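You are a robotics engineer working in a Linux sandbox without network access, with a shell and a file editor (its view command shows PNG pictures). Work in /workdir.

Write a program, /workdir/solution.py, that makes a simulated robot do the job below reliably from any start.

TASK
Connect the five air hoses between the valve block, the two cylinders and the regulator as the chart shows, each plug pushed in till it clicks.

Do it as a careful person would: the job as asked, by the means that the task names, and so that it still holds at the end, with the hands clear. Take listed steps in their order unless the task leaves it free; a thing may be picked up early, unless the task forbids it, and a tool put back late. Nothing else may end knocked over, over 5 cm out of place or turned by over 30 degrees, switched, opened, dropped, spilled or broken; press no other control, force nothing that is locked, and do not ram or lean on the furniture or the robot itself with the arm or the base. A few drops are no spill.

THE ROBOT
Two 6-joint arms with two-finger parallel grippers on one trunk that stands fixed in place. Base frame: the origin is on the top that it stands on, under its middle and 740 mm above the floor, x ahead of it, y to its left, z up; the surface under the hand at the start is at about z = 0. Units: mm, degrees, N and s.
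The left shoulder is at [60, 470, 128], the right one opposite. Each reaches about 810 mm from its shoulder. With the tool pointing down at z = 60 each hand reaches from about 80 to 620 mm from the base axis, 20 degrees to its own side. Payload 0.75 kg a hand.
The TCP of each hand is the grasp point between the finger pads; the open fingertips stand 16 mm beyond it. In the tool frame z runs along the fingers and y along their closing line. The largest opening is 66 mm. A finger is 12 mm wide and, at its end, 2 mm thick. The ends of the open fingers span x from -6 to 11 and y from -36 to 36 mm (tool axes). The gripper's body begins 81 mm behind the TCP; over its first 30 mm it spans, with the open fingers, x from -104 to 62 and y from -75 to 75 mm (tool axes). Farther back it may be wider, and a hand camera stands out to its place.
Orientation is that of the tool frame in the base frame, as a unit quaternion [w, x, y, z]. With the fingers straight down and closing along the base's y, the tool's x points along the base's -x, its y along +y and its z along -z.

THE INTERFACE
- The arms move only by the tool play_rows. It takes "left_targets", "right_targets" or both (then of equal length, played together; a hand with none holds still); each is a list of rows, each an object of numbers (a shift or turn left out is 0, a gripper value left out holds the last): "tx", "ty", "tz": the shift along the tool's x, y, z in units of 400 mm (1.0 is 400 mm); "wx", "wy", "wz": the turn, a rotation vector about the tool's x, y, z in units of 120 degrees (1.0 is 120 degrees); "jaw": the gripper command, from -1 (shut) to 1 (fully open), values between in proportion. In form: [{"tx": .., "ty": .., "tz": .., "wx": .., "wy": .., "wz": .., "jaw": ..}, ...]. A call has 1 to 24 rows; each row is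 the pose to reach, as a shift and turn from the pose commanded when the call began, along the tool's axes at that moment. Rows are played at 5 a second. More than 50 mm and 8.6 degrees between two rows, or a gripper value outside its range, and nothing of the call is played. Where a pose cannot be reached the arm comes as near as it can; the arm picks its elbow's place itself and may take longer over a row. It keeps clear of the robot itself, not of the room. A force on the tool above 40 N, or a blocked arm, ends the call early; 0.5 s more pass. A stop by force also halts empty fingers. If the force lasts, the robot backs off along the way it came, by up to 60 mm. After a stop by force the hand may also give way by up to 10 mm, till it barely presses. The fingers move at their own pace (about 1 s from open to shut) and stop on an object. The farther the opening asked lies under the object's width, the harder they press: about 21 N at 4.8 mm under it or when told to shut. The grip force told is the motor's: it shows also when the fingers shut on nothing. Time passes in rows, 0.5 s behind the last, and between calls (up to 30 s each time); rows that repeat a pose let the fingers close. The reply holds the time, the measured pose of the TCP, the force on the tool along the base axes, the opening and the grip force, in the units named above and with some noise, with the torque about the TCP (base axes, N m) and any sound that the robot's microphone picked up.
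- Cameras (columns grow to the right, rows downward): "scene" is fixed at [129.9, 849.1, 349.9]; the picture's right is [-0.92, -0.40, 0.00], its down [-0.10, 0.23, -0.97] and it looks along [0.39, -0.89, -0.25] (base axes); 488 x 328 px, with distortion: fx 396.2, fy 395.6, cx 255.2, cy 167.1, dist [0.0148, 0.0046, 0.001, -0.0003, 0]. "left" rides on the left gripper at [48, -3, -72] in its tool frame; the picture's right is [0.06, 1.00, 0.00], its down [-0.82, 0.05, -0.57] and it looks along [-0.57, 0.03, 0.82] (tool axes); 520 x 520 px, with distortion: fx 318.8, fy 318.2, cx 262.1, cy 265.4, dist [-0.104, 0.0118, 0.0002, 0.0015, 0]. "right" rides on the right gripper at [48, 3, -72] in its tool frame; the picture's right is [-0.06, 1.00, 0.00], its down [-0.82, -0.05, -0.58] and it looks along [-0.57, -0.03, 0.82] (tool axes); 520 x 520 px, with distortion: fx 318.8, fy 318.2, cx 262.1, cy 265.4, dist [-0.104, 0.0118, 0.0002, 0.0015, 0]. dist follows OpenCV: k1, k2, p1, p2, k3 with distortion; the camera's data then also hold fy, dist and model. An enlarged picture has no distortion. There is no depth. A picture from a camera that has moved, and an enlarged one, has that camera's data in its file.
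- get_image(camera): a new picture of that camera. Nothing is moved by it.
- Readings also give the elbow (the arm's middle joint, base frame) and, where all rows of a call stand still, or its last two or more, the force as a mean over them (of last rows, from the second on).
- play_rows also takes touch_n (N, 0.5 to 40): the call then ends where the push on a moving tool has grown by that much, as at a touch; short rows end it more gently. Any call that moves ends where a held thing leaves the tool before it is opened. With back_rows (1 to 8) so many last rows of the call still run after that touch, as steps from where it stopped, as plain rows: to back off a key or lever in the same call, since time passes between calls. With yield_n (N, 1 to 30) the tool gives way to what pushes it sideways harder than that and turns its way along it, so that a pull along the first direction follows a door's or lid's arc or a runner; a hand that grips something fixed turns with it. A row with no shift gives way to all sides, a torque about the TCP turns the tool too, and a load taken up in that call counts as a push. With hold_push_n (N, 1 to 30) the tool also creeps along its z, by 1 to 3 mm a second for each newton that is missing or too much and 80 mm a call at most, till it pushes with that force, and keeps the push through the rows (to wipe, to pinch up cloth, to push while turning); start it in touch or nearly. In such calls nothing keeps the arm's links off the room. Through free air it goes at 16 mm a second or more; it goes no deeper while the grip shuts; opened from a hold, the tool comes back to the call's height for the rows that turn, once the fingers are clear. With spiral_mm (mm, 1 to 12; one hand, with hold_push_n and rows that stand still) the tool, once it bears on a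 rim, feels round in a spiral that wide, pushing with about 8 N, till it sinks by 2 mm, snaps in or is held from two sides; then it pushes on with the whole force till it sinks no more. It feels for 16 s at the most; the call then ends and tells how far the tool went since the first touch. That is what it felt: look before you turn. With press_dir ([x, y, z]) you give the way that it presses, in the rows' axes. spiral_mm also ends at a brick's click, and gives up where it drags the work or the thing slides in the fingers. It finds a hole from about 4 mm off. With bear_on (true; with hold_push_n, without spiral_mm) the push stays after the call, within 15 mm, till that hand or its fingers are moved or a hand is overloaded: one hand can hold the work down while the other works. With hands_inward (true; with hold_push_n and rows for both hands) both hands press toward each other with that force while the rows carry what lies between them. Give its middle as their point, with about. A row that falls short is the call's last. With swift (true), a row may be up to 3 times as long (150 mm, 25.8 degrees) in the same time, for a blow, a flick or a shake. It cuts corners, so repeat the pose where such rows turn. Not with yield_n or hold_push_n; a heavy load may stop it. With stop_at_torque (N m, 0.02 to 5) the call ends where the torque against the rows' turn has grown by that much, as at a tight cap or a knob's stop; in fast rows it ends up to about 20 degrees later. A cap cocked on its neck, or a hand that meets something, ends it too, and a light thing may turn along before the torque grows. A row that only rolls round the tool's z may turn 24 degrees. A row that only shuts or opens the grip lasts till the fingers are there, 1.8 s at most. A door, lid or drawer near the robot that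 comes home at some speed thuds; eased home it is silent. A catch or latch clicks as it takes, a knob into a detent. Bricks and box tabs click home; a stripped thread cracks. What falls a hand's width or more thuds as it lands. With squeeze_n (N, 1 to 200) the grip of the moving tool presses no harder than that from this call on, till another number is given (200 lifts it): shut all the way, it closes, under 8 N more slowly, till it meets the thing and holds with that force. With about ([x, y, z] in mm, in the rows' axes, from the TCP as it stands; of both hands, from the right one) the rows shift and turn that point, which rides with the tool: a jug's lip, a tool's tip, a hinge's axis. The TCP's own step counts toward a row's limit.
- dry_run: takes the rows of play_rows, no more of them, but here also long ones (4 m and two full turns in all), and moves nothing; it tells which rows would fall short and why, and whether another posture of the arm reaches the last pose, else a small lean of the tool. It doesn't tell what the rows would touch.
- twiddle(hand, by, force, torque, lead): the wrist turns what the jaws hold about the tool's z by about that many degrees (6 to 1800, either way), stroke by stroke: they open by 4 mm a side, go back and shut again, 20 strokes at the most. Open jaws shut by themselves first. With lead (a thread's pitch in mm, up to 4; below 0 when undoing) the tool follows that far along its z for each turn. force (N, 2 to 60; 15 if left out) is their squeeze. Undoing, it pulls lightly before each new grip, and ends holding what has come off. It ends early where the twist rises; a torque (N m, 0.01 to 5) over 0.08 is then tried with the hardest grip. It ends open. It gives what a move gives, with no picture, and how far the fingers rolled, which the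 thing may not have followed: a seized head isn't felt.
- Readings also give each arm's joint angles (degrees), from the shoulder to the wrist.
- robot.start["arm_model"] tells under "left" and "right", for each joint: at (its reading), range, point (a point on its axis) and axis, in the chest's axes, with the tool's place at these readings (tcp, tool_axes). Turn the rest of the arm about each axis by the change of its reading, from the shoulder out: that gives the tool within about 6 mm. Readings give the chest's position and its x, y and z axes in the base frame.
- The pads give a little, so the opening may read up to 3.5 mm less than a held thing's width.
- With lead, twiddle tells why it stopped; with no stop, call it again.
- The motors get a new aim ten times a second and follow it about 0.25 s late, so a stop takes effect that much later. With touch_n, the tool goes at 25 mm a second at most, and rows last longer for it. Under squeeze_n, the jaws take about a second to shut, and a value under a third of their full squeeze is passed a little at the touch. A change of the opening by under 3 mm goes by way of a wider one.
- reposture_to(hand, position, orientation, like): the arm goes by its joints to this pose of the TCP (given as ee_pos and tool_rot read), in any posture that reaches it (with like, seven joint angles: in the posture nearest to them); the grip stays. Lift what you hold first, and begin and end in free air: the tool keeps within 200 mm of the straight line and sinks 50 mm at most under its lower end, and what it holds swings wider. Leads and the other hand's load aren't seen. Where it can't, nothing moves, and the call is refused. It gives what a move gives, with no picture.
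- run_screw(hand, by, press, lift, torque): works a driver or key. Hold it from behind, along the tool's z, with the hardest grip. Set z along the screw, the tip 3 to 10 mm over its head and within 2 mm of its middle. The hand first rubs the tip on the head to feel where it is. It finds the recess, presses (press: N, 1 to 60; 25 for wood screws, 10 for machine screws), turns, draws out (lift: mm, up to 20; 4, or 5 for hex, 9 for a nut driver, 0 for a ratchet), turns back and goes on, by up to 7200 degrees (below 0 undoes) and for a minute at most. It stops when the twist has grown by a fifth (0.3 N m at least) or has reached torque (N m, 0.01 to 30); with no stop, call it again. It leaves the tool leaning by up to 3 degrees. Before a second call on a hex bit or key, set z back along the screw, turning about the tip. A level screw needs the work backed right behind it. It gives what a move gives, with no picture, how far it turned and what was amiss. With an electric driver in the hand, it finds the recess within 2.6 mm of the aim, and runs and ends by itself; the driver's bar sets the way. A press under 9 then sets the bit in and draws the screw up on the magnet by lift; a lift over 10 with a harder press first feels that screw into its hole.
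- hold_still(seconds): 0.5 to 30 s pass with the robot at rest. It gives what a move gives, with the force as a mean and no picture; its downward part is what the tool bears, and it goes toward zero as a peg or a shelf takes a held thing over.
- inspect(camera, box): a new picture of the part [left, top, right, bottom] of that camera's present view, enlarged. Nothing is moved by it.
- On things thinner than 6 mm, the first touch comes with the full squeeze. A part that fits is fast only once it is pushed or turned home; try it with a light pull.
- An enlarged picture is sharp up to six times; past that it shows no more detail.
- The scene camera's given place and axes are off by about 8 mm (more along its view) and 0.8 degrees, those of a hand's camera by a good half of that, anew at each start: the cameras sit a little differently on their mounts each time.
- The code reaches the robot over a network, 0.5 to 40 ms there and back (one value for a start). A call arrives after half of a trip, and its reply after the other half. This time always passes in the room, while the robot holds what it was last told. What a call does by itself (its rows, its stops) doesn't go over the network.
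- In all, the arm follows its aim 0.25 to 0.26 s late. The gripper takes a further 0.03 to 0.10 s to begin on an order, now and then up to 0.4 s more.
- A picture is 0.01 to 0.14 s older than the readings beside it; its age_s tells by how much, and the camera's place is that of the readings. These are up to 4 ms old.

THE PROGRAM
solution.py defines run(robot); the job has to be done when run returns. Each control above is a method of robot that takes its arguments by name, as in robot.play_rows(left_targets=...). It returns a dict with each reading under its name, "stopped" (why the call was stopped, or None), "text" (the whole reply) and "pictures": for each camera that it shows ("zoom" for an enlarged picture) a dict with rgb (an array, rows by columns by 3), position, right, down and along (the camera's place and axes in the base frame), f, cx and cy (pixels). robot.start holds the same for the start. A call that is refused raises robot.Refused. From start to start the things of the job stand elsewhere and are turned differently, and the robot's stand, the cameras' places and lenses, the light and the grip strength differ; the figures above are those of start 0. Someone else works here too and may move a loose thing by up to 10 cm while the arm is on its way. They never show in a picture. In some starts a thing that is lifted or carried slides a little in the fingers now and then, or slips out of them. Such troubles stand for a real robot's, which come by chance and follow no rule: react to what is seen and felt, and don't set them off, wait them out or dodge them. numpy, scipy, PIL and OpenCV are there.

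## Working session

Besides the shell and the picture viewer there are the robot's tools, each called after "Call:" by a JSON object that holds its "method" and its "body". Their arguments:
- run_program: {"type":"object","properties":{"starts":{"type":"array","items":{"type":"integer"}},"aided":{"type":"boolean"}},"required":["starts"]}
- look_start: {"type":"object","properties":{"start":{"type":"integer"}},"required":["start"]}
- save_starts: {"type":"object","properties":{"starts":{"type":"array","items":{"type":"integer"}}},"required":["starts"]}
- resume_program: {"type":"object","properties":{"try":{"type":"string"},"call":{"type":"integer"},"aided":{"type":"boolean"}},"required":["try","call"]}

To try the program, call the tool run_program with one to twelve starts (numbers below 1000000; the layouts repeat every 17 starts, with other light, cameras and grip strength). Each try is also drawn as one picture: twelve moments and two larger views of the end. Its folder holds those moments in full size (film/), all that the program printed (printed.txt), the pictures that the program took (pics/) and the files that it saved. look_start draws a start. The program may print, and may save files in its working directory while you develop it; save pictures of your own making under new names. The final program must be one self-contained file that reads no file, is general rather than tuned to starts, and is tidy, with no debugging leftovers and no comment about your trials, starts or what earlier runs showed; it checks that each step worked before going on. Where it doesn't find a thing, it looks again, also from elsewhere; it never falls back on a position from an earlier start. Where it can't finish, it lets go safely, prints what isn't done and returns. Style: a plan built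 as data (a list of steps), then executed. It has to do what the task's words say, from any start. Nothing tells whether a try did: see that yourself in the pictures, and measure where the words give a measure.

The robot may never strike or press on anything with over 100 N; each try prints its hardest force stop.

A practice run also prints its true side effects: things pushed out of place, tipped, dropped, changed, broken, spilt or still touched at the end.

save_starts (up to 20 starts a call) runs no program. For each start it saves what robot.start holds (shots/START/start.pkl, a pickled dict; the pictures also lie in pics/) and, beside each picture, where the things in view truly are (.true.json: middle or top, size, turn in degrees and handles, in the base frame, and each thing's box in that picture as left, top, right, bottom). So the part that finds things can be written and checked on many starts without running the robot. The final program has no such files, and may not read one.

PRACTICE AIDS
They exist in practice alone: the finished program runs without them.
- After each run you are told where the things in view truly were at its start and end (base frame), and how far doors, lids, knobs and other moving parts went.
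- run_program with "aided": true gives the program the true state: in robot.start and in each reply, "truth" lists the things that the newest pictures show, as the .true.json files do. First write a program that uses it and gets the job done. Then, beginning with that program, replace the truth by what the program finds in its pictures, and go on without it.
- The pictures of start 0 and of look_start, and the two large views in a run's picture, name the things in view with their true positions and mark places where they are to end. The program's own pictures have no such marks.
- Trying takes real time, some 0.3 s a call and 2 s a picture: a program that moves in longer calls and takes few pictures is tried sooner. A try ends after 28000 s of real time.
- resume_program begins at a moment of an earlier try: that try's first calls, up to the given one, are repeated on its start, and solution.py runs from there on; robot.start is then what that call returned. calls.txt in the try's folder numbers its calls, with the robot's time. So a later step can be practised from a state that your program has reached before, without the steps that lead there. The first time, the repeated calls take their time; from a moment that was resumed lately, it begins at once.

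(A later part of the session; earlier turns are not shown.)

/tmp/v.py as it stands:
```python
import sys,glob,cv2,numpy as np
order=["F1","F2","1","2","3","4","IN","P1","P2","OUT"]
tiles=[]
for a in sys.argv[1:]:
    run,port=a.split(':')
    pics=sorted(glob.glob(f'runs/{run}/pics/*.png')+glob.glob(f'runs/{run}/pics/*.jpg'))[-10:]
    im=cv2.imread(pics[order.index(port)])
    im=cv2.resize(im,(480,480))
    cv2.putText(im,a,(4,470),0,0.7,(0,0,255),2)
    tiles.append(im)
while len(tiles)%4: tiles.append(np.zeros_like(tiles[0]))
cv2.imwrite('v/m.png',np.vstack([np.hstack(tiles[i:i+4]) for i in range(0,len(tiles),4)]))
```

View /workdir/v/m.png

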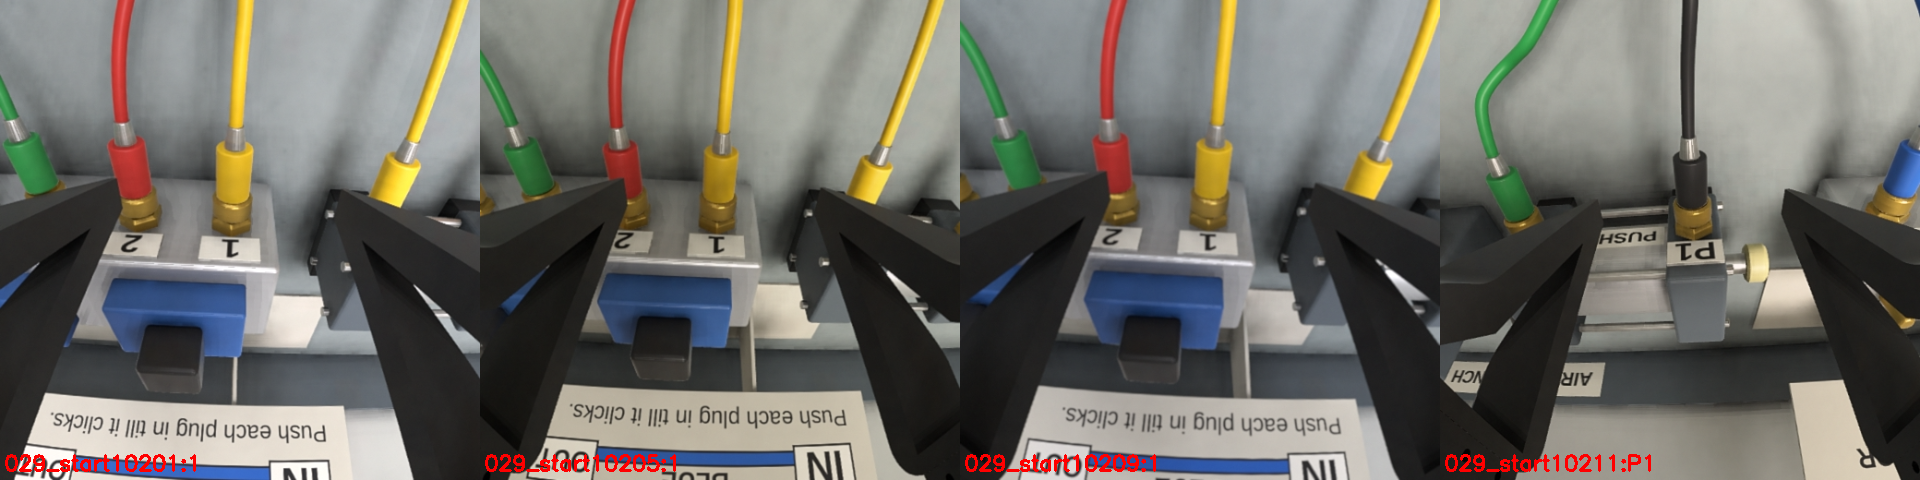

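Call:
{"method": "run_program", "body": {"starts": [11900,11907,11910,11913,11914,11917,11924,11927,11930,11931,11908,11902]}}

```text
start 11900: the program ran to its end; ended at 785 s after 610 calls; force stops 0; side effects: none; picture: runs/030_start11900/film.png
truly, at the start (base frame, mm): red air hose middle [353.0, 368.0, 4.0]; red hose plug middle [485.0, 343.0, 9.0], turned -119.0 degrees; red hose plug middle [445.0, 270.0, 9.0], turned -119.0 degrees; yellow air hose middle [284.0, 37.0, 4.0]; yellow hose plug middle [373.0, 138.0, 9.0], turned -59.0 degrees; yellow hose plug middle [415.0, 66.0, 9.0], turned -59.0 degrees; green air hose middle [228.0, -108.0, 5.0]; green hose plug middle [355.0, -44.0, 8.0], turned -78.0 degrees; green hose plug middle [351.0, -122.0, 9.0], turned -74.0 degrees; black air hose middle [359.0, -4.0, 9.0]; black hose plug middle [484.0, 50.0, 8.0], turned -90.0 degrees; black hose plug middle [484.0, -34.0, 9.0], turned -89.0 degrees; blue air hose middle [247.0, -199.0, 6.0]; blue hose plug middle [373.0, -187.0, 9.0], turned -106.0 degrees; blue hose plug middle [369.0, -264.0, 9.0], turned -101.0 degrees; hose chart middle [676.0, 109.0, 197.0], turned -94.0 degrees
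truly, at the end (base frame, mm): red air hose middle [380.0, 205.0, 24.0]; red hose plug middle [496.0, 315.0, 45.0], turned -89.0 degrees; red hose plug middle [496.0, 95.0, 45.0], turned -90.0 degrees; yellow air hose middle [371.0, 186.0, 25.0]; yellow hose plug middle [496.0, 225.0, 45.0], turned -90.0 degrees; yellow hose plug middle [496.0, 145.0, 45.0], turned -90.0 degrees; green air hose middle [397.0, -111.0, 26.0]; green hose plug middle [496.0, 44.0, 45.0], turned -88.0 degrees; green hose plug middle [496.0, -269.0, 45.0], turned -92.0 degrees; black air hose middle [393.0, -133.0, 26.0]; black hose plug middle [496.0, -6.0, 45.0], turned -88.0 degrees; black hose plug middle [496.0, -170.0, 45.0], turned -91.0 degrees; blue air hose middle [423.0, -186.0, 31.0]; blue hose plug middle [496.0, -55.0, 45.0], turned 90.0 degrees; blue hose plug middle [496.0, -354.0, 45.0], turned 88.0 degrees
The black plug clicked into port P1.
The black plug clicked into port 4.
The green plug clicked into port P2.
The green plug clicked into port 3.
The red plug clicked into port F1.
The red plug clicked into port 2.
The yellow plug clicked into port F2.
The yellow plug clicked into port 1.
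The blue plug clicked into port OUT.
The blue plug clicked into port IN.
All five hoses are connected.

start 11907: the program ran to its end; ended at 758 s after 632 calls; force stops 0; side effects: none; picture: runs/030_start11907/film.png
truly, at the start (base frame, mm): red air hose middle [304.0, 160.0, 4.0]; red hose plug middle [428.0, 209.0, 9.0], turned -88.0 degrees; red hose plug middle [433.0, 126.0, 9.0], turned -87.0 degrees; yellow air hose middle [333.0, 214.0, 5.0]; yellow hose plug middle [464.0, 252.0, 8.0], turned -92.0 degrees; yellow hose plug middle [457.0, 168.0, 9.0], turned -92.0 degrees; green air hose middle [237.0, -158.0, 6.0]; green hose plug middle [363.0, -97.0, 9.0], turned -80.0 degrees; green hose plug middle [365.0, -200.0, 9.0], turned -89.0 degrees; black air hose middle [343.0, -85.0, 4.0]; black hose plug middle [460.0, -14.0, 9.0], turned -76.0 degrees; black hose plug middle [473.0, -97.0, 9.0], turned -75.0 degrees; blue air hose middle [278.0, -344.0, 4.0]; blue hose plug middle [383.0, -261.0, 9.0], turned -70.0 degrees; blue hose plug middle [412.0, -339.0, 9.0], turned -70.0 degrees; hose chart middle [698.0, 13.0, 197.0], turned -87.0 degrees
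truly, at the end (base frame, mm): red air hose middle [379.0, 205.0, 26.0]; red hose plug middle [496.0, 315.0, 45.0], turned -89.0 degrees; red hose plug middle [496.0, 95.0, 45.0], turned -90.0 degrees; yellow air hose middle [371.0, 191.0, 23.0]; yellow hose plug middle [496.0, 225.0, 45.0], turned -90.0 degrees; yellow hose plug middle [496.0, 145.0, 45.0], turned -90.0 degrees; green air hose middle [396.0, -112.0, 32.0]; green hose plug middle [496.0, 45.0, 45.0], turned -89.0 degrees; green hose plug middle [496.0, -270.0, 45.0], turned -91.0 degrees; black air hose middle [375.0, -88.0, 23.0]; black hose plug middle [496.0, -5.0, 45.0], turned -90.0 degrees; black hose plug middle [496.0, -170.0, 45.0], turned -90.0 degrees; blue air hose middle [392.0, -206.0, 32.0]; blue hose plug middle [496.0, -56.0, 45.0], turned -88.0 degrees; blue hose plug middle [496.0, -355.0, 45.0], turned -90.0 degrees
The green plug clicked into port P2.
The green plug clicked into port 3.
The black plug clicked into port P1.
The black plug clicked into port 4.
The yellow plug clicked into port F2.
The yellow plug clicked into port 1.
The red plug clicked into port F1.
The red plug clicked into port 2.
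The blue plug clicked into port OUT.
The blue plug clicked into port IN.
All five hoses are connected.

start 11910: the program ran to its end; ended at 843 s after 674 calls; force stops 0; side effects: none; picture: runs/030_start11910/film.png
truly, at the start (base frame, mm): red air hose middle [289.0, 151.0, 4.0]; red hose plug middle [419.0, 188.0, 9.0], turned -92.0 degrees; red hose plug middle [415.0, 105.0, 9.0], turned -92.0 degrees; yellow air hose middle [222.0, -8.0, 6.0]; yellow hose plug middle [337.0, 61.0, 9.0], turned -76.0 degrees; yellow hose plug middle [354.0, -15.0, 9.0], turned -76.0 degrees; green air hose middle [196.0, -222.0, 4.0]; green hose plug middle [330.0, -224.0, 9.0], turned -109.0 degrees; green hose plug middle [302.0, -303.0, 9.0], turned -109.0 degrees; black air hose middle [204.0, -68.0, 5.0]; black hose plug middle [335.0, -76.0, 9.0], turned -111.0 degrees; black hose plug middle [313.0, -145.0, 9.0], turned -108.0 degrees; blue air hose middle [292.0, -355.0, 4.0]; blue hose plug middle [426.0, -327.0, 9.0], turned -101.0 degrees
truly, at the end (base frame, mm): red air hose middle [330.0, 106.0, 23.0]; red hose plug middle [446.0, 215.0, 45.0], turned -89.0 degrees; red hose plug middle [446.0, -5.0, 45.0], turned -91.0 degrees; yellow air hose middle [321.0, 86.0, 24.0]; yellow hose plug middle [446.0, 125.0, 45.0], turned -90.0 degrees; yellow hose plug middle [446.0, 45.0, 45.0], turned -90.0 degrees; green air hose middle [347.0, -212.0, 30.0]; green hose plug middle [446.0, -56.0, 45.0], turned -88.0 degrees; green hose plug middle [446.0, -369.0, 45.0], turned -92.0 degrees; black air hose middle [326.0, -177.0, 22.0]; black hose plug middle [446.0, -105.0, 45.0], turned -90.0 degrees; black hose plug middle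 [446.0, -270.0, 45.0], turned -90.0 degrees; blue air hose middle [344.0, -308.0, 25.0]; blue hose plug middle [446.0, -156.0, 45.0], turned -88.0 degrees; blue hose plug middle [446.0, -455.0, 45.0], turned -91.0 degrees
The black plug clicked into port P1.
The black plug clicked into port 4.
The green plug clicked into port P2.
The green plug clicked into port 3.
The red plug clicked into port F1.
The red plug clicked into port 2.
The yellow plug clicked into port F2.
The yellow plug clicked into port 1.
The blue plug clicked into port OUT.
The blue plug clicked into port IN.
All five hoses are connected.

start 11913: the program ran to its end; ended at 1000 s after 802 calls; force stops 0; side effects: none; picture: runs/030_start11913/film.png
truly, at the start (base frame, mm): red air hose middle [252.0, 208.0, 4.0]; red hose plug middle [386.0, 197.0, 9.0], turned -113.0 degrees; red hose plug middle [353.0, 120.0, 9.0], turned -113.0 degrees; yellow air hose middle [204.0, -76.0, 6.0]; yellow hose plug middle [327.0, -25.0, 9.0], turned -86.0 degrees; yellow hose plug middle [335.0, -112.0, 8.0], turned -88.0 degrees; green air hose middle [112.0, -208.0, 6.0]; green hose plug middle [234.0, -136.0, 8.0], turned -78.0 degrees; green hose plug middle [241.0, -242.0, 9.0], turned -83.0 degrees; black air hose middle [290.0, -24.0, 4.0]; black hose plug middle [421.0, 6.0, 9.0], turned -96.0 degrees; black hose plug middle [413.0, -78.0, 9.0], turned -95.0 degrees; blue air hose middle [171.0, -294.0, 6.0]; blue hose plug middle [293.0, -258.0, 9.0], turned -92.0 degrees; blue hose plug middle [304.0, -331.0, 9.0], turned -90.0 degrees; hose chart middle [641.0, -17.0, 197.0], turned -91.0 degrees
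truly, at the end (base frame, mm): red air hose middle [330.0, 106.0, 23.0]; red hose plug middle [446.0, 215.0, 45.0], turned -90.0 degrees; red hose plug middle [446.0, -5.0, 45.0], turned -91.0 degrees; yellow air hose middle [321.0, 86.0, 25.0]; yellow hose plug middle [446.0, 125.0, 45.0], turned -90.0 degrees; yellow hose plug middle [446.0, 45.0, 45.0], turned -91.0 degrees; green air hose middle [347.0, -213.0, 32.0]; green hose plug middle [446.0, -56.0, 45.0], turned -88.0 degrees; green hose plug middle [446.0, -370.0, 45.0], turned -91.0 degrees; black air hose middle [325.0, -185.0, 21.0]; black hose plug middle [446.0, -105.0, 45.0], turned -90.0 degrees; black hose plug middle [446.0, -270.0, 45.0], turned -91.0 degrees; blue air hose middle [343.0, -302.0, 28.0]; blue hose plug middle [446.0, -155.0, 45.0], turned -89.0 degrees; blue hose plug middle [446.0, -454.0, 45.0], turned -92.0 degrees
The red plug clicked into port F1.
The red plug clicked into port 2.
The yellow plug clicked into port F2.
The yellow plug clicked into port 1.
The black plug clicked into port P1.
The black plug clicked into port 4.
The blue plug clicked into port OUT.
Setback with the green hose: stopped in row 5 (right hand): the held thing left the tool; the commanded pose is now the measured one
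The green plug clicked into port P2.
The green plug clicked into port 3.
Setback with the blue hose: the fingers did not close on the blue hose alone
The green plug has come out of port P2.
The blue plug clicked into port IN.
The green plug clicked into port P2.
All five hoses are connected.

start 11914: the program ran to its end; ended at 722 s after 561 calls; force stops 0; side effects: none; picture: runs/030_start11914/film.png
truly, at the start (base frame, mm): red air hose middle [250.0, 304.0, 4.0]; red hose plug middle [382.0, 282.0, 9.0], turned -118.0 degrees; red hose plug middle [344.0, 208.0, 9.0], turned -118.0 degrees; yellow air hose middle [191.0, -78.0, 6.0]; yellow hose plug middle [306.0, -28.0, 9.0], turned -85.0 degrees; yellow hose plug middle [323.0, -73.0, 9.0], turned -73.0 degrees; green air hose middle [274.0, -160.0, 8.0]; green hose plug middle [409.0, -163.0, 9.0], turned -113.0 degrees; green hose plug middle [376.0, -240.0, 9.0], turned -113.0 degrees; black air hose middle [284.0, -24.0, 4.0]; black hose plug middle [389.0, 54.0, 9.0], turned -74.0 degrees; black hose plug middle [421.0, -24.0, 9.0], turned -73.0 degrees; blue air hose middle [121.0, -224.0, 4.0]; blue hose plug middle [253.0, -199.0, 9.0], turned -97.0 degrees; blue hose plug middle [242.0, -282.0, 9.0], turned -97.0 degrees; hose chart middle [634.0, 9.0, 197.0], turned -87.0 degrees
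truly, at the end (base frame, mm): red air hose middle [330.0, 156.0, 23.0]; red hose plug middle [446.0, 265.0, 45.0], turned -90.0 degrees; red hose plug middle [446.0, 45.0, 45.0], turned -91.0 degrees; yellow air hose middle [321.0, 135.0, 25.0]; yellow hose plug middle [446.0, 175.0, 45.0], turned -90.0 degrees; yellow hose plug middle [446.0, 95.0, 45.0], turned -90.0 degrees; green air hose middle [347.0, -165.0, 25.0]; green hose plug middle [446.0, -5.0, 45.0], turned -89.0 degrees; green hose plug middle [446.0, -320.0, 45.0], turned -91.0 degrees; black air hose middle [324.0, -137.0, 23.0]; black hose plug middle [446.0, -55.0, 45.0], turned -90.0 degrees; black hose plug middle [446.0, -220.0, 45.0], turned -90.0 degrees; blue air hose middle [343.0, -256.0, 31.0]; blue hose plug middle [446.0, -105.0, 45.0], turned -89.0 degrees; blue hose plug middle [446.0, -405.0, 45.0], turned -90.0 degrees
The green plug clicked into port P2.
The green plug clicked into port 3.
The red plug clicked into port F1.
The red plug clicked into port 2.
The yellow plug clicked into port F2.
The yellow plug clicked into port 1.
The black plug clicked into port P1.
The black plug clicked into port 4.
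The blue plug clicked into port OUT.
The blue plug clicked into port IN.
All five hoses are connected.

start 11917: the program ran to its end; ended at 1305 s after 1023 calls; force stops 1, the hardest at 40 N; side effects: none; picture: runs/030_start11917/film.png
truly, at the start (base frame, mm): red air hose middle [353.0, 368.0, 4.0]; red hose plug middle [485.0, 343.0, 9.0], turned -119.0 degrees; red hose plug middle [445.0, 270.0, 9.0], turned -119.0 degrees; yellow air hose middle [284.0, 37.0, 4.0]; yellow hose plug middle [373.0, 138.0, 9.0], turned -59.0 degrees; yellow hose plug middle [415.0, 66.0, 9.0], turned -59.0 degrees; green air hose middle [228.0, -108.0, 5.0]; green hose plug middle [355.0, -44.0, 8.0], turned -78.0 degrees; green hose plug middle [351.0, -122.0, 9.0], turned -74.0 degrees; black air hose middle [359.0, -4.0, 9.0]; black hose plug middle [484.0, 50.0, 8.0], turned -90.0 degrees; black hose plug middle [484.0, -34.0, 9.0], turned -89.0 degrees; blue air hose middle [247.0, -199.0, 6.0]; blue hose plug middle [373.0, -187.0, 9.0], turned -106.0 degrees; blue hose plug middle [369.0, -264.0, 9.0], turned -101.0 degrees; hose chart middle [676.0, 109.0, 197.0], turned -94.0 degrees
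truly, at the end (base frame, mm): red air hose middle [380.0, 206.0, 23.0]; red hose plug middle [496.0, 315.0, 45.0], turned -90.0 degrees; red hose plug middle [496.0, 95.0, 45.0], turned -90.0 degrees; yellow air hose middle [371.0, 186.0, 24.0]; yellow hose plug middle [496.0, 225.0, 45.0], turned -90.0 degrees; yellow hose plug middle [496.0, 145.0, 45.0], turned -90.0 degrees; green air hose middle [397.0, -113.0, 33.0]; green hose plug middle [496.0, 44.0, 45.0], turned -88.0 degrees; green hose plug middle [496.0, -270.0, 45.0], turned -90.0 degrees; black air hose middle [380.0, -112.0, 22.0]; black hose plug middle [495.0, -6.0, 45.0], turned -88.0 degrees; black hose plug middle [496.0, -170.0, 44.0], turned -89.0 degrees; blue air hose middle [395.0, -201.0, 25.0]; blue hose plug middle [496.0, -55.0, 45.0], turned -88.0 degrees; blue hose plug middle [496.0, -355.0, 45.0], turned -91.0 degrees
The black plug clicked into port P1.
The black plug clicked into port 4.
The red plug clicked into port F1.
The red plug clicked into port 2.
The yellow plug clicked into port F2.
The yellow plug clicked into port 1.
The blue plug clicked into port OUT.
Setback with the green hose: stopped in row 8 (right hand): the force on the tool passed its limit at 40 N (the readings are from after the stop); the commanded pose is now the measured one
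Setback with the green hose: the plug sits too askew in the fingers for port P2
The green plug clicked into port P2.
The green plug clicked into port 3.
Setback with the blue hose: the fingers did not close on the blue hose alone
Setback with the blue hose: the hose is caught on something
The green plug has come out of port P2.
The blue plug clicked into port IN.
The black plug is not home in port P1.
The green plug clicked into port P2.
All five hoses are connected.

start 11924: the program ran to its end; ended at 841 s after 697 calls; force stops 0; side effects: none; picture: runs/030_start11924/film.png
truly, at the start (base frame, mm): red air hose middle [304.0, 160.0, 4.0]; red hose plug middle [428.0, 209.0, 9.0], turned -88.0 degrees; red hose plug middle [433.0, 126.0, 9.0], turned -87.0 degrees; yellow air hose middle [333.0, 214.0, 5.0]; yellow hose plug middle [464.0, 252.0, 8.0], turned -92.0 degrees; yellow hose plug middle [457.0, 168.0, 9.0], turned -92.0 degrees; green air hose middle [237.0, -158.0, 6.0]; green hose plug middle [363.0, -97.0, 9.0], turned -80.0 degrees; green hose plug middle [365.0, -200.0, 9.0], turned -89.0 degrees; black air hose middle [343.0, -85.0, 4.0]; black hose plug middle [460.0, -14.0, 9.0], turned -76.0 degrees; black hose plug middle [473.0, -97.0, 9.0], turned -75.0 degrees; blue air hose middle [278.0, -344.0, 4.0]; blue hose plug middle [383.0, -261.0, 9.0], turned -70.0 degrees; blue hose plug middle [412.0, -339.0, 9.0], turned -70.0 degrees; hose chart middle [698.0, 13.0, 197.0], turned -87.0 degrees
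truly, at the end (base frame, mm): red air hose middle [379.0, 206.0, 29.0]; red hose plug middle [496.0, 315.0, 45.0], turned -90.0 degrees; red hose plug middle [496.0, 95.0, 45.0], turned -90.0 degrees; yellow air hose middle [371.0, 185.0, 23.0]; yellow hose plug middle [496.0, 225.0, 45.0], turned -90.0 degrees; yellow hose plug middle [496.0, 145.0, 44.0], turned -89.0 degrees; green air hose middle [396.0, -112.0, 31.0]; green hose plug middle [496.0, 45.0, 45.0], turned -89.0 degrees; green hose plug middle [496.0, -270.0, 45.0], turned -91.0 degrees; black air hose middle [375.0, -88.0, 23.0]; black hose plug middle [496.0, -5.0, 45.0], turned -90.0 degrees; black hose plug middle [496.0, -170.0, 45.0], turned -90.0 degrees; blue air hose middle [392.0, -206.0, 32.0]; blue hose plug middle [495.0, -56.0, 45.0], turned -89.0 degrees; blue hose plug middle [496.0, -355.0, 45.0], turned -91.0 degrees
The green plug clicked into port P2.
The green plug clicked into port 3.
The black plug clicked into port P1.
The black plug clicked into port 4.
The yellow plug clicked into port F2.
The yellow plug clicked into port 1.
The red plug clicked into port F1.
The red plug clicked into port 2.
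The blue plug clicked into port OUT.
The blue plug clicked into port IN.
All five hoses are connected.

start 11927: the program ran to its end; ended at 902 s after 716 calls; force stops 0; side effects: none; picture: runs/030_start11927/film.png
truly, at the start (base frame, mm): red air hose middle [289.0, 151.0, 4.0]; red hose plug middle [419.0, 188.0, 9.0], turned -92.0 degrees; red hose plug middle [415.0, 105.0, 9.0], turned -92.0 degrees; yellow air hose middle [222.0, -8.0, 6.0]; yellow hose plug middle [337.0, 61.0, 9.0], turned -76.0 degrees; yellow hose plug middle [354.0, -15.0, 9.0], turned -76.0 degrees; green air hose middle [196.0, -222.0, 4.0]; green hose plug middle [330.0, -224.0, 9.0], turned -109.0 degrees; green hose plug middle [302.0, -303.0, 9.0], turned -109.0 degrees; black air hose middle [204.0, -68.0, 5.0]; black hose plug middle [335.0, -76.0, 9.0], turned -111.0 degrees; black hose plug middle [313.0, -145.0, 9.0], turned -108.0 degrees; blue air hose middle [292.0, -355.0, 4.0]; blue hose plug middle [426.0, -327.0, 9.0], turned -101.0 degrees; blue hose plug middle [411.0, -409.0, 9.0], turned -101.0 degrees
truly, at the end (base frame, mm): red air hose middle [330.0, 106.0, 23.0]; red hose plug middle [446.0, 215.0, 45.0], turned -90.0 degrees; red hose plug middle [446.0, -5.0, 45.0], turned -91.0 degrees; yellow air hose middle [321.0, 87.0, 24.0]; yellow hose plug middle [446.0, 125.0, 45.0], turned -89.0 degrees; yellow hose plug middle [446.0, 45.0, 44.0], turned -90.0 degrees; green air hose middle [347.0, -212.0, 29.0]; green hose plug middle [446.0, -55.0, 45.0], turned -89.0 degrees; green hose plug middle [446.0, -369.0, 45.0], turned -93.0 degrees; black air hose middle [325.0, -176.0, 21.0]; black hose plug middle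 [446.0, -105.0, 44.0], turned -91.0 degrees; black hose plug middle [446.0, -270.0, 45.0], turned -91.0 degrees; blue air hose middle [345.0, -308.0, 26.0]; blue hose plug middle [446.0, -155.0, 45.0], turned -89.0 degrees; blue hose plug middle [446.0, -455.0, 45.0], turned -90.0 degrees
The black plug clicked into port P1.
The black plug clicked into port 4.
The green plug clicked into port P2.
The green plug clicked into port 3.
The red plug clicked into port F1.
The red plug clicked into port 2.
The yellow plug clicked into port F2.
Setback with the yellow hose: the fingers did not close on the yellow hose alone
The yellow plug clicked into port 1.
The blue plug clicked into port OUT.
The blue plug clicked into port IN.
All five hoses are connected.

start 11930: the program ran to its end; ended at 1072 s after 838 calls; force stops 0; side effects: none; picture: runs/030_start11930/film.png
truly, at the start (base frame, mm): red air hose middle [252.0, 208.0, 4.0]; red hose plug middle [386.0, 197.0, 9.0], turned -113.0 degrees; red hose plug middle [353.0, 120.0, 9.0], turned -113.0 degrees; yellow air hose middle [204.0, -76.0, 6.0]; yellow hose plug middle [327.0, -25.0, 9.0], turned -86.0 degrees; yellow hose plug middle [335.0, -112.0, 8.0], turned -88.0 degrees; green air hose middle [112.0, -208.0, 6.0]; green hose plug middle [234.0, -136.0, 8.0], turned -78.0 degrees; green hose plug middle [241.0, -242.0, 9.0], turned -83.0 degrees; black air hose middle [290.0, -24.0, 4.0]; black hose plug middle [421.0, 6.0, 9.0], turned -96.0 degrees; black hose plug middle [413.0, -78.0, 9.0], turned -95.0 degrees; blue air hose middle [171.0, -294.0, 6.0]; blue hose plug middle [293.0, -258.0, 9.0], turned -92.0 degrees; blue hose plug middle [304.0, -331.0, 9.0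], turned -90.0 degrees; hose chart middle [641.0, -17.0, 197.0], turned -91.0 degrees
truly, at the end (base frame, mm): red air hose middle [330.0, 106.0, 23.0]; red hose plug middle [446.0, 215.0, 45.0], turned -90.0 degrees; red hose plug middle [446.0, -5.0, 45.0], turned -91.0 degrees; yellow air hose middle [321.0, 86.0, 25.0]; yellow hose plug middle [446.0, 125.0, 45.0], turned -90.0 degrees; yellow hose plug middle [446.0, 45.0, 45.0], turned -90.0 degrees; green air hose middle [347.0, -215.0, 32.0]; green hose plug middle [446.0, -56.0, 45.0], turned -88.0 degrees; green hose plug middle [446.0, -370.0, 45.0], turned -90.0 degrees; black air hose middle [325.0, -185.0, 21.0]; black hose plug middle [446.0, -105.0, 45.0], turned -90.0 degrees; black hose plug middle [446.0, -270.0, 44.0], turned -91.0 degrees; blue air hose middle [344.0, -301.0, 28.0]; blue hose plug middle [446.0, -155.0, 45.0], turned -89.0 degrees; blue hose plug middle [446.0, -455.0, 45.0], turned -91.0 degrees
The red plug clicked into port F1.
The red plug clicked into port 2.
The yellow plug clicked into port F2.
The yellow plug clicked into port 1.
The black plug clicked into port P1.
The black plug clicked into port 4.
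The blue plug clicked into port OUT.
The green plug clicked into port P2.
The green plug clicked into port 3.
Setback with the blue hose: the fingers did not close on the blue hose alone
The green plug has come out of port P2.
The blue plug clicked into port IN.
The green plug clicked into port P2.
All five hoses are connected.

start 11931: the program ran to its end; ended at 696 s after 543 calls; force stops 0; side effects: none; picture: runs/030_start11931/film.png
truly, at the start (base frame, mm): red air hose middle [250.0, 304.0, 4.0]; red hose plug middle [382.0, 282.0, 9.0], turned -118.0 degrees; red hose plug middle [344.0, 208.0, 9.0], turned -118.0 degrees; yellow air hose middle [191.0, -78.0, 6.0]; yellow hose plug middle [306.0, -28.0, 9.0], turned -85.0 degrees; yellow hose plug middle [323.0, -73.0, 9.0], turned -73.0 degrees; green air hose middle [274.0, -160.0, 8.0]; green hose plug middle [409.0, -163.0, 9.0], turned -113.0 degrees; green hose plug middle [376.0, -240.0, 9.0], turned -113.0 degrees; black air hose middle [284.0, -24.0, 4.0]; black hose plug middle [389.0, 54.0, 9.0], turned -74.0 degrees; black hose plug middle [421.0, -24.0, 9.0], turned -73.0 degrees; blue air hose middle [121.0, -224.0, 4.0]; blue hose plug middle [253.0, -199.0, 9.0], turned -97.0 degrees; blue hose plug middle [242.0, -282.0, 9.0], turned -97.0 degrees; hose chart middle [634.0, 9.0, 197.0], turned -87.0 degrees
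truly, at the end (base frame, mm): red air hose middle [330.0, 156.0, 24.0]; red hose plug middle [446.0, 265.0, 45.0], turned -90.0 degrees; red hose plug middle [446.0, 45.0, 45.0], turned -90.0 degrees; yellow air hose middle [321.0, 135.0, 24.0]; yellow hose plug middle [446.0, 175.0, 45.0], turned -90.0 degrees; yellow hose plug middle [446.0, 95.0, 45.0], turned -90.0 degrees; green air hose middle [347.0, -164.0, 26.0]; green hose plug middle [446.0, -5.0, 45.0], turned -89.0 degrees; green hose plug middle [446.0, -320.0, 45.0], turned -91.0 degrees; black air hose middle [324.0, -138.0, 24.0]; black hose plug middle [446.0, -55.0, 45.0], turned -90.0 degrees; blue air hose middle [342.0, -255.0, 31.0]; blue hose plug middle [446.0, -105.0, 45.0], turned -90.0 degrees; blue hose plug middle [446.0, -404.0, 45.0], turned -92.0 degrees
The green plug clicked into port P2.
The green plug clicked into port 3.
The red plug clicked into port F1.
The red plug clicked into port 2.
The yellow plug clicked into port F2.
The yellow plug clicked into port 1.
The black plug clicked into port P1.
The black plug clicked into port 4.
The blue plug clicked into port OUT.
The blue plug clicked into port IN.
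All five hoses are connected.

start 11908: the program ran to its end; ended at 772 s after 632 calls; force stops 0; side effects: none; picture: runs/030_start11908/film.png
truly, at the start (base frame, mm): red air hose middle [303.0, 237.0, 4.0]; red hose plug middle [428.0, 286.0, 9.0], turned -87.0 degrees; red hose plug middle [433.0, 202.0, 9.0], turned -87.0 degrees; yellow air hose middle [287.0, 108.0, 4.0]; yellow hose plug middle [416.0, 154.0, 9.0], turned -87.0 degrees; yellow hose plug middle [412.0, 84.0, 9.0], turned -79.0 degrees; green air hose middle [235.0, -215.0, 9.0]; green hose plug middle [307.0, -101.0, 9.0], turned -53.0 degrees; green hose plug middle [370.0, -182.0, 9.0], turned -60.0 degrees; black air hose middle [291.0, 7.0, 5.0]; black hose plug middle [416.0, -5.0, 8.0], turned -113.0 degrees; black hose plug middle [410.0, -45.0, 8.0], turned -98.0 degrees; blue air hose middle [229.0, -248.0, 4.0]; blue hose plug middle [353.0, -299.0, 9.0], turned -129.0 degrees; blue hose plug middle [313.0, -344.0, 9.0], turned -119.0 degrees; hose chart middle [715.0, -53.0, 197.0], turned -89.0 degrees
truly, at the end (base frame, mm): red air hose middle [379.0, 204.0, 26.0]; red hose plug middle [496.0, 315.0, 45.0], turned -89.0 degrees; red hose plug middle [496.0, 95.0, 45.0], turned -90.0 degrees; yellow air hose middle [372.0, 192.0, 24.0]; yellow hose plug middle [496.0, 225.0, 45.0], turned -90.0 degrees; green air hose middle [396.0, -111.0, 31.0]; green hose plug middle [496.0, 45.0, 45.0], turned -89.0 degrees; green hose plug middle [496.0, -269.0, 45.0], turned -92.0 degrees; black air hose middle [374.0, -87.0, 22.0]; black hose plug middle [496.0, -5.0, 45.0], turned -89.0 degrees; black hose plug middle [496.0, -170.0, 45.0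], turned -90.0 degrees; blue air hose middle [392.0, -206.0, 32.0]; blue hose plug middle [495.0, -56.0, 45.0], turned -88.0 degrees; blue hose plug middle [496.0, -355.0, 45.0], turned -90.0 degrees
The black plug clicked into port P1.
The black plug clicked into port 4.
The green plug clicked into port P2.
The green plug clicked into port 3.
The red plug clicked into port F1.
The red plug clicked into port 2.
The yellow plug clicked into port F2.
The yellow plug clicked into port 1.
The blue plug clicked into port OUT.
The blue plug clicked into port IN.
All five hoses are connected.

start 11902: the program ran to its end; ended at 744 s after 612 calls; force stops 0; side effects: none; picture: runs/030_start11902/film.png
truly, at the start (base frame, mm): red air hose middle [332.0, 227.0, 4.0]; red hose plug middle [464.0, 250.0, 9.0], turned -98.0 degrees; red hose plug middle [452.0, 167.0, 9.0], turned -98.0 degrees; yellow air hose middle [253.0, -31.0, 4.0]; yellow hose plug middle [382.0, 8.0, 9.0], turned -91.0 degrees; yellow hose plug middle [380.0, -79.0, 9.0], turned -91.0 degrees; green air hose middle [316.0, -255.0, 4.0]; green hose plug middle [429.0, -182.0, 9.0], turned -76.0 degrees; green hose plug middle [450.0, -264.0, 9.0], turned -76.0 degrees; black air hose middle [342.0, -108.0, 5.0]; black hose plug middle [458.0, -48.0, 8.0], turned -81.0 degrees; black hose plug middle [478.0, -132.0, 8.0], turned -85.0 degrees; blue air hose middle [314.0, -429.0, 4.0]; blue hose plug middle [425.0, -353.0, 9.0], turned -74.0 degrees; blue hose plug middle [448.0, -434.0, 9.0], turned -74.0 degrees; hose chart middle [692.0, 43.0, 197.0], turned -97.0 degrees
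truly, at the end (base frame, mm): red air hose middle [380.0, 156.0, 23.0]; red hose plug middle [496.0, 265.0, 45.0], turned -90.0 degrees; red hose plug middle [496.0, 45.0, 45.0], turned -90.0 degrees; yellow air hose middle [371.0, 136.0, 25.0]; yellow hose plug middle [496.0, 175.0, 45.0], turned -90.0 degrees; yellow hose plug middle [496.0, 95.0, 45.0], turned -90.0 degrees; green air hose middle [397.0, -162.0, 28.0]; green hose plug middle [496.0, -5.0, 45.0], turned -89.0 degrees; green hose plug middle [496.0, -320.0, 45.0], turned -91.0 degrees; black air hose middle [374.0, -138.0, 22.0]; black hose plug middle [496.0, -55.0, 45.0], turned -89.0 degrees; black hose plug middle [496.0, -220.0, 45.0], turned -91.0 degrees; blue air hose middle [392.0, -257.0, 31.0]; blue hose plug middle [496.0, -106.0, 45.0], turned -88.0 degrees; blue hose plug middle [496.0, -405.0, 45.0], turned -90.0 degrees
The black plug clicked into port P1.
The black plug clicked into port 4.
The green plug clicked into port P2.
The green plug clicked into port 3.
The red plug clicked into port F1.
The red plug clicked into port 2.
The yellow plug clicked into port F2.
The yellow plug clicked into port 1.
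The blue plug clicked into port OUT.
The blue plug clicked into port IN.
All five hoses are connected.
```

```bash
cd /workdir; python3 /tmp/v.py 030_start11931:P1 030_start11908:1 030_start11917:P1 030_start11917:4; cp v/m.png v/m1.png; cat dev/show.py dev/mont.py; ls runs/030_start11930/pics | tail -75 | tr '\n' ' '; echo; cat dev/e9.py; cat dev/tracer.py | head -80
```

```text
import sys; sys.path.insert(0,'/workdir/dev')
from viz import *
# show.py cols size run:n,n,n run:n,n
ims=[]
for a in sys.argv[3:]:
    r,ns=a.split(':'); L=Log(r); ims+=[L.draw(int(n),int(sys.argv[2])) for n in ns.split(',')]
grid(ims,int(sys.argv[1]))
import sys, cv2, numpy as np
# usage: mont.py out cols scale rot files...
out, cols, sc, rot = sys.argv[1], int(sys.argv[2]), float(sys.argv[3]), int(sys.argv[4])
ims=[]
for f in sys.argv[5:]:
    im=cv2.imread(f)
    if rot and 'scene' not in f: im=np.rot90(im,2).copy()
    h,w=im.shape[:2]
    k=520*sc/max(h,w)
    im=cv2.resize(im,None,fx=k,fy=k,interpolation=cv2.INTER_AREA if k<1 else cv2.INTER_CUBIC)
    S=int(round(520*sc)); c=np.zeros((S,S,3),np.uint8); c[:im.shape[0],:im.shape[1]]=im[:S,:S]
    cv2.putText(c,f.split('/')[-1][:-4],(3,14),0,0.5,(255,0,255),1)
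    ims.append(c)
while len(ims)%cols: ims.append(np.zeros_like(ims[0]))
cv2.imwrite(out,np.vstack([np.hstack(ims[i:i+cols]) for i in range(0,len(ims),cols)]))
735_right.png 737_right.json 737_right.png 760_right.json 760_right.png 763_right.json 763_right.png 765_right.json 765_right.png 767_right.json 767_right.png 769_right.json 769_right.png 784_right.json 784_right.png 785_zoom.json 785_zoom.png 804_left.json 804_left.png 806_left.json 806_left.png 808_left.json 808_left.png 810_left.json 810_left.png 813_right.json 813_right.png 815_right.json 815_right.png 817_right.json 817_right.png 820_right.json 820_right.png 822_right.json 822_right.png 825_right.json 825_right.png 827_right.json 827_right.png 830_right.json 830_right.png 832_right.json 832_right.png 834_right.json 834_right.png 836_right.json 836_right.png 849_right.json 849_right.png 850_zoom.json 850_zoom.png 852_right.json 852_right.png 853_zoom.json 853_zoom.png 873_left.json 873_left.png 875_left.json 875_left.png 877_left.json 877_left.png 879_left.json 879_left.png 882_right.json 882_right.png 884_right.json 884_right.png 886_right.json 886_right.png 888_right.json 888_right.png 890_right.json 890_right.png 892_right.json 892_right.png 
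import sys; sys.path.insert(0,'/workdir/dev')
from viz import *
from e8 import Proxy
def restore(robot,run,call,connected):
    L=Log(run); P=Proxy(robot,L.start); job=Job(P); now=robot.hold_still(seconds=0.5)
    for a in job.arms:
        n=max(k for k in L.pics if L.pics[k]['side']==a.side and k<=call); a.kinematics.error=L.pics[n]['error']
        a.eye=L.eye(a.side); a.take(now); a.aim=a.goal=a.q
    job.calibration.bench=L.pics[max(k for k in L.pics if k<=call)]['bench']; job.bench.connected=set(connected)
    return P,job,L
def scene_box(L,p,half=45):
    s=L.start['pictures']['scene']; X=(p-np.array(s['position']))@np.array([s['right'],s['down'],s['along']]).T
    u,v=X[:2]/X[2]*s['f']+[s['cx'],s['cy']]; return [int(u-half),int(v-half),int(u+half),int(v+half)]
def run(robot):
    mode=open('/workdir/dev/mode.txt').read().split()
    P,job,L=restore(robot,'024_start6817',529,set(PORT_ROW)-{'IN'}); a=job.arms[1]; a.jaw=-1.; job.arms[0].parked=True
    print('width',a.width,a.pose.p); ims=[]; box=scene_box(L,np.array([410,-320,40.]))
    def shot():
        h=cv2.resize(np.rot90(a.look().rgb,2)[...,::-1].copy(),(320,320),interpolation=cv2.INTER_AREA)
        z=cv2.resize(robot.inspect(camera='scene',box=box)['pictures']['zoom']['rgb'][...,::-1],(320,320),interpolation=cv2.INTER_AREA)
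        ims.append(np.vstack([h,z]))
    a.reset_aim(); print(a.pose.p-a.target.p)
    mv=a.move
    def move(*p,**k): mv(*p,**k); print(np.round(a.target.p),np.round(a.pose.p-a.target.p,1),P.last['right_force'])
    a.move=move
    a.held=in_tool(a.pose,Plug('blue',a.pose.p+a.pose.R@PINCH+4*UP,direction(-42.,-12.)))
    job.lay_down(a,Plug('blue',np.array([335,-322,10.5]),heading(-8.)),12.)
    shot(); grid(ims,1,'tug.png')
"""development wrapper: runs the job with tracing"""
import sys, traceback, functools
sys.path.insert(0,'/workdir/dev')
import lib
from lib import *
LIMIT=2000; T0=time.time()
class Rec2:
    def __init__(s, robot):
        s.robot=robot; s.start=robot.start; s.Refused=robot.Refused; s.n=0; s.truth=robot.start.get('truth'); s.events=[]; s.last=robot.start; s.pics={}
    def __getattr__(s,name):
        def call(**kw):
            if len(s.pics)>520 or s.n>LIMIT or time.time()-T0>2400: raise RuntimeError('development limit')
            r=getattr(s.robot,name)(**kw); s.n+=1
            if 'truth' in r and r.get('pictures'): s.truth=r['truth']
            if name=='play_rows':
                s.last=r
                extra=[l for l in r['text'].split('\n') if l.strip() and not l.startswith(('left_','right_','chest','time_s','truth'))]
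                s.events.append((s.n,kw,extra,{k:v for k,v in r.items() if k.startswith(('left_','right_'))}))
                if r.get('heard') or r.get('stopped'): print(f'      [{s.n}] heard',r.get('heard'),'stopped',r.get('stopped'))
                for l in extra:
                    if 'joints allow' not in l and 'so far' not in l and not l.startswith(('heard','stopped')): print(f'+ [{s.n}]NOTE',l[:150])
            if name in('get_image','inspect'):
                p=list(r['pictures'].values())[0]
                s.pics[s.n]=dict({k:v for k,v in p.items() if k!='rgb'},png=cv2.imencode('.png',p['rgb'])[1],side=kw['camera'],truth=r.get('truth'))
            return r
        return call
R=None; JOB=None
def f1(v): return np.round(np.asarray(v,float),1).tolist()
def tplug(col,p):
    T=[t for t in (R.truth or []) if t['name']==col+' hose plug']
    if not T: return ''
    t=min(T,key=lambda t:np.linalg.norm(t['centre']-p)); return f"true {t['centre']} {wrap(t['yaw']+90):.0f} tilt {t['tilt']}"
def fp(p): return f"{p.colour} {f1(p.p)} {f1(angles_of(p.axis))}"
def wrapm(cls,name,after,before=None):
    f=getattr(cls,name)
    @functools.wraps(f)
    def g(*a,**k):
        if before: before(*a,**k)
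        r=f(*a,**k); after(r,*a,**k); return r
    setattr(cls,name,g)
def st(a):
    t=a.target; return f"err {f1(a.pose.p-t.p)} {f1(np.degrees(to_rotvec(a.pose.R@t.R.T)))} F {f1(R.last[a.side+'_force'])} w {a.width}"
def look_after(v,a,box=None):
    v.n=R.n; R.pics[R.n].update(error=a.kinematics.error.copy(),bench=None if JOB.calibration.bench is None else JOB.calibration.bench.copy(),held=None if a.held is None else tuple(a.held))
wrapm(Arm,'look',look_after)
wrapm(Calibration,'begin',lambda r,c,v:print('calib share',round(r,2),c.bench,{s:(len(c.sightings[s]),len(v[s])) for s in v},*[f1(k.error) for k in c.kinematics.values()]))
wrapm(Job,'distance_to_ports',lambda r,j,a:print('  ahead',a.side,round(r)))
def piv(r,j,s,col):
    n=s.view.n; R.pics[n].setdefault('found',[]).extend((tuple(p),x) for p,x,_ in r)
    print(f'  [{n}] view',' | '.join(f"{fp(p)} {x:.2f}" for p,x,_ in r))
wrapm(Job,'leads',piv)
def tp(p):
    T=[t for t in (R.truth or []) if t['name']==p.colour+' hose plug']
    if not T: return ''
    t=min(T,key=lambda t:np.linalg.norm(t['centre']-p.p)); d=np.linalg.norm(t['centre']-p.p)
    return f" TRUE {t['centre']} {t['yaw']+90} {t['tilt']}" if d>9 else ''
def f0(v): return ','.join(f'{x:.0f}' for x in v)
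wrapm(Job,'examine',lambda r,j,p,v:print(f'#[{R.n}] {p.colour[:3]} '+('no view' if r is None else f"{f0(r.plug.p)} {f0(angles_of(r.plug.axis))}{'' if r.sure else ' UNSURE'}{tp(r.plug)}")))
wrapm(Job,'follow',lambda r,j,c:print('+ followed' if r else '+ follow failed'))
wrapm(Job,'plan',lambda r,j:print('#plan',*[s[1] for s in r if len(s)>1]))
wrapm(Job,'lift',lambda r,j,a,c:c and print('+ ~'))
wrapm(Arm,'reset_aim',lambda r,a:print(f'+ [{R.n}]RESET {f0(a.pose.p-a.target.p)}'))
wrapm(Job,'crossings',lambda r,j,c:print('#cross',*[f'{u[:3]}>{l[:3]}@{x:.0f}' for (u,l),x in r.items()]))
def cg(r,j,find,hose,port,cl,cr):
    H=holds_along(find.plug if find.sure else None,hose); print('  crowd',[(round(h.behind),round(crowding(cl,h),1)) for h in H[:7]],'hose z',f0(hose[::4,2]))
    print(f'+ >{port} {r.arm.side[0].upper()} {r.hold.kind}{r.hold.behind:.0f} c{crowding(cl,r.hold):.1f} p{np.degrees(np.arcsin(np.hypot(*r.pose.R[:2,2]))):.0f}'+(f' THREADED{cr:.0f}' if cr else ''))
wrapm(Job,'choose_grasp',cg)
wrapm(Job,'aim_grasp',lambda r,j,g,p:print(f'  aimed shift {f1(r[0].hold.p-g.hold.p)}'))
wrapm(Job,'lay_down',lambda r,j,a,p,c:print(f'+ [{R.n}] laid down {f0(p.p[:2])}'))
_fs=lib.find_seated_plug
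def fs(sight,col,port,inw):
    d,s=_fs(sight,col,port,inw); p=Plug(col,port+inw*(d-PLUG_TIP),inw); R.pics[sight.view.n]['found']=[(tuple(p),s)]
    print('#' if s<.55 or d<11.9 else ' ',f'[{R.n}] seated {col} depth {d:.1f} share {s:.2f}',tplug(col,p.p)); return d,s
lib.find_seated_plug=fs
def grip_b(a,o,rows=1):
    if o==0: print(f'  [{R.n}] before shut',st(a),'z',f1(a.pose.p[2]))
wrapm(Arm,'grip',lambda r,a,o,rows=1:o==0 and print(f'  [{R.n}] shut',st(a),R.last[a.side+'_finger_force']),grip_b)
_fh=lib.find_held_plug
def fh(view,like,guess):
    p,s=_fh(view,like,guess); h=in_tool(view.tool,p); g=in_tool(view.tool,guess); R.pics[view.n]['found']=[(tuple(p),s)]; R.pics[view.n]['colour']=p.colour
```

View /workdir/v/m1.png

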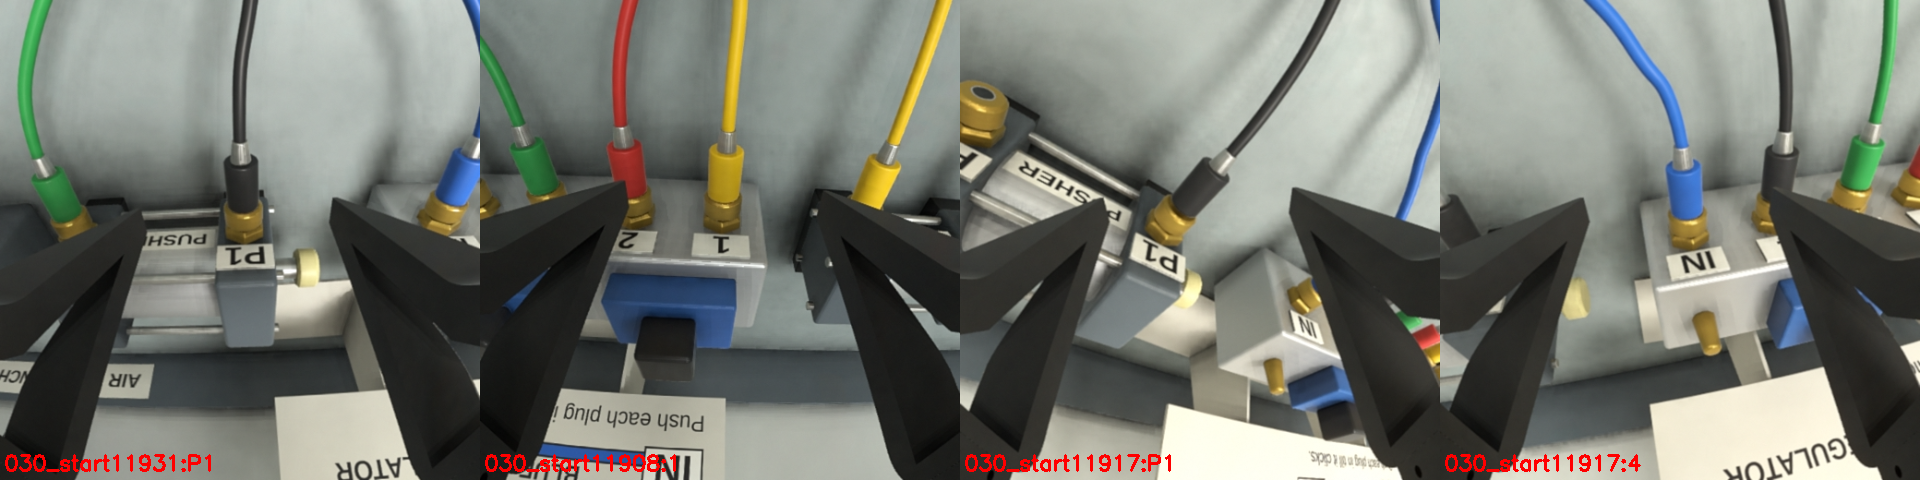

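```bash
cd /workdir; for s in 11930 11913 11917; do echo $s; ls runs/030_start$s/pics/*.png | sed 's/.*\///; s/.png//; s/_right/r/; s/_left/l/; s/_zoom/Z/' | sort -n | awk '$1+0>330' | tr '\n' ' '; echo; done; dev/tr.sh 028_start8513 2>/dev/null | cut -c1-220 | tail -32
```

```text
11930
344r 345Z 364r 367r 369r 371r 373r 387r 388Z 409r 411r 414r 416r 418r 421r 434r 435Z 457r 459r 461r 464r 466r 468r 471r 491r 494r 497r 499r 501r 514r 515Z 537r 539r 541r 543r 546r 548r 551r 553r 575r 577r 580r 582r 584r 586r 588r 590r 593l 595l 599r 601r 603r 605r 620r 622r 624r 626r 628r 630r 632r 634r 638l 640l 644r 646r 648r 650r 677l 679l 681l 683l 686r 688r 690r 692r 694r 696r 698r 700r 704r 706r 708r 710r 712r 714r 716r 718r 720r 722r 725l 727l 731r 733r 735r 737r 760r 763r 765r 767r 769r 784r 785Z 804l 806l 808l 810l 813r 815r 817r 820r 822r 825r 827r 830r 832r 834r 836r 849r 850Z 852r 853Z 873l 875l 877l 879l 882r 884r 886r 888r 890r 892r 
11913
332r 334r 336r 339r 352r 353Z 372r 375r 378r 380r 382r 398r 399Z 415r 417r 421r 423r 425r 427r 445r 446Z 448r 449Z 478r 480r 482r 484r 486r 489r 491r 493r 496r 510r 511Z 529r 531r 533r 535r 537r 539r 541r 543r 546l 548l 553r 555r 557r 559r 572r 573Z 594r 596r 598r 601r 603r 605r 608r 630r 632r 635r 637r 639r 642r 658r 661r 663r 665r 667r 692l 694l 696l 698l 701r 703r 706r 708r 710r 712r 714r 716r 718r 721r 723r 725r 727r 742r 743Z 766l 768l 770l 772l 775r 778r 780r 782r 784r 787r 789r 791r 794r 796r 798r 800r 814r 815Z 836l 838l 840l 842l 845r 847r 849r 851r 853r 855r 
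11917
339l 342l 344l 346l 348l 362l 363Z 382r 385r 387r 389r 392r 405r 406Z 426r 428r 430r 433r 435r 437r 440r 471r 474r 476r 478r 480r 508r 511r 513r 515r 517r 538r 541r 543r 545r 548r 563r 564Z 583r 585r 587r 589r 591r 593r 595r 597r 600l 602l 607r 609r 611r 613r 636r 640r 642r 644r 646r 663r 664Z 685r 687r 689r 691r 694r 696r 698r 700r 724r 726r 728r 730r 732r 734r 736r 738r 741l 744l 748r 750r 752r 754r 770r 773r 775r 777r 779r 802r 804r 806r 808r 810r 812r 814r 816r 819l 821l 826r 828r 830r 832r 858l 860l 862l 864l 866l 868l 872r 874r 876r 878r 880r 882r 884r 887r 889r 891r 893r 907r 908Z 928r 929Z 954l 956l 958l 960l 962l 964l 968r 970r 972r 974r 997r 1000r 1002r 1004r 1007r 1009r 1011r 1014r 1034r 1035Z 1037r 1038Z 1060l 1062l 1064l 1066l 1068l 1070l 1074r 1076r 1078r 1080r 
== 028_start8513
calib share 0.88 [460.16 -52.     0.4 ] 
cross yel>bla@206 blu>gre@164
plan F1 2 F2 1 P1 4 OUT P2 3 IN 12.0
F1l [108] red 377,98,7 -27,0 >2 L s c0.0 p25 RIM1.7 OK [163]travell 1,-1,-13/1.8
F2l [222] yel 321,-104,8 -50,1 >1 L  [224]travell 3,1,-10/1.3 OK
[277] bla 418,-77,7 -24,-1 >P1 R  RIM1.1 OK
[337] bla 392,-59,8 36,-1 >4 R s c0.8 p30 RIM1.4 OK
OUTr [451] gre 302,-255,8 59,0 >P2 R s c5.0 p31 ~ OK
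[505] gre 232,-213,9 79,1 >3 R hose36 c0.0 p30 w4.5 [527] laid down 251,-310
[538] gre 279,-243,9 68,2 >3 R s c0.1 p31 ~ OK
[590] blu 432,-426,12 -49,-24 >IN R hose48 c0.1 p23 w4.2 [614] laid down 337,-392
[643] blu 430,-375,30 -14,0 UNSURE followed >IN R hose84 c2.0 p30 w5.1 !the hose is caught on something
[694] blu 444,-377,15 -13,-30 followed >IN R hose84 c3.0 p35 w4.7 [709]POP [719] laid down 288,-351
 [737] seated green depth -2.0 share 0.00
 [739] seated green depth -2.0 share 0.00
 [741] seated green depth -2.0 share 0.00
The green plug has come out of port P2.
[752] blu 371,-265,8 66,-1 >IN R s c0.5 p30 ~ OK
plan P2 3 IN 12.0
[820] gre 327,-254,12 -30,-17 >P2 R s c0.6 p20 w17.7 !the fingers did not close on the green sleeve alone
[844] gre 327,-256,11 -29,-15 >P2 R hose84 c0.2 p30 w3.3 [868] laid down 226,-181
[877] gre 300,-214,19 -22,9 >P2 R s c0.1 p35 ~ OK
All five hoses are connected.
```

```bash
cd /workdir; P=runs/030_start11930/pics; python3 dev/mont.py v/m.png 5 0.74 1 $P/364_right.png $P/409_right.png $P/416_right.png $P/457_right.png $P/466_right.png $P/491_right.png $P/537_right.png $P/548_right.png $P/575_right.png $P/601_right.png $P/620_right.png $P/646_right.png $P/650_right.png $P/704_right.png $P/733_right.png
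```

```text
(no output)
```

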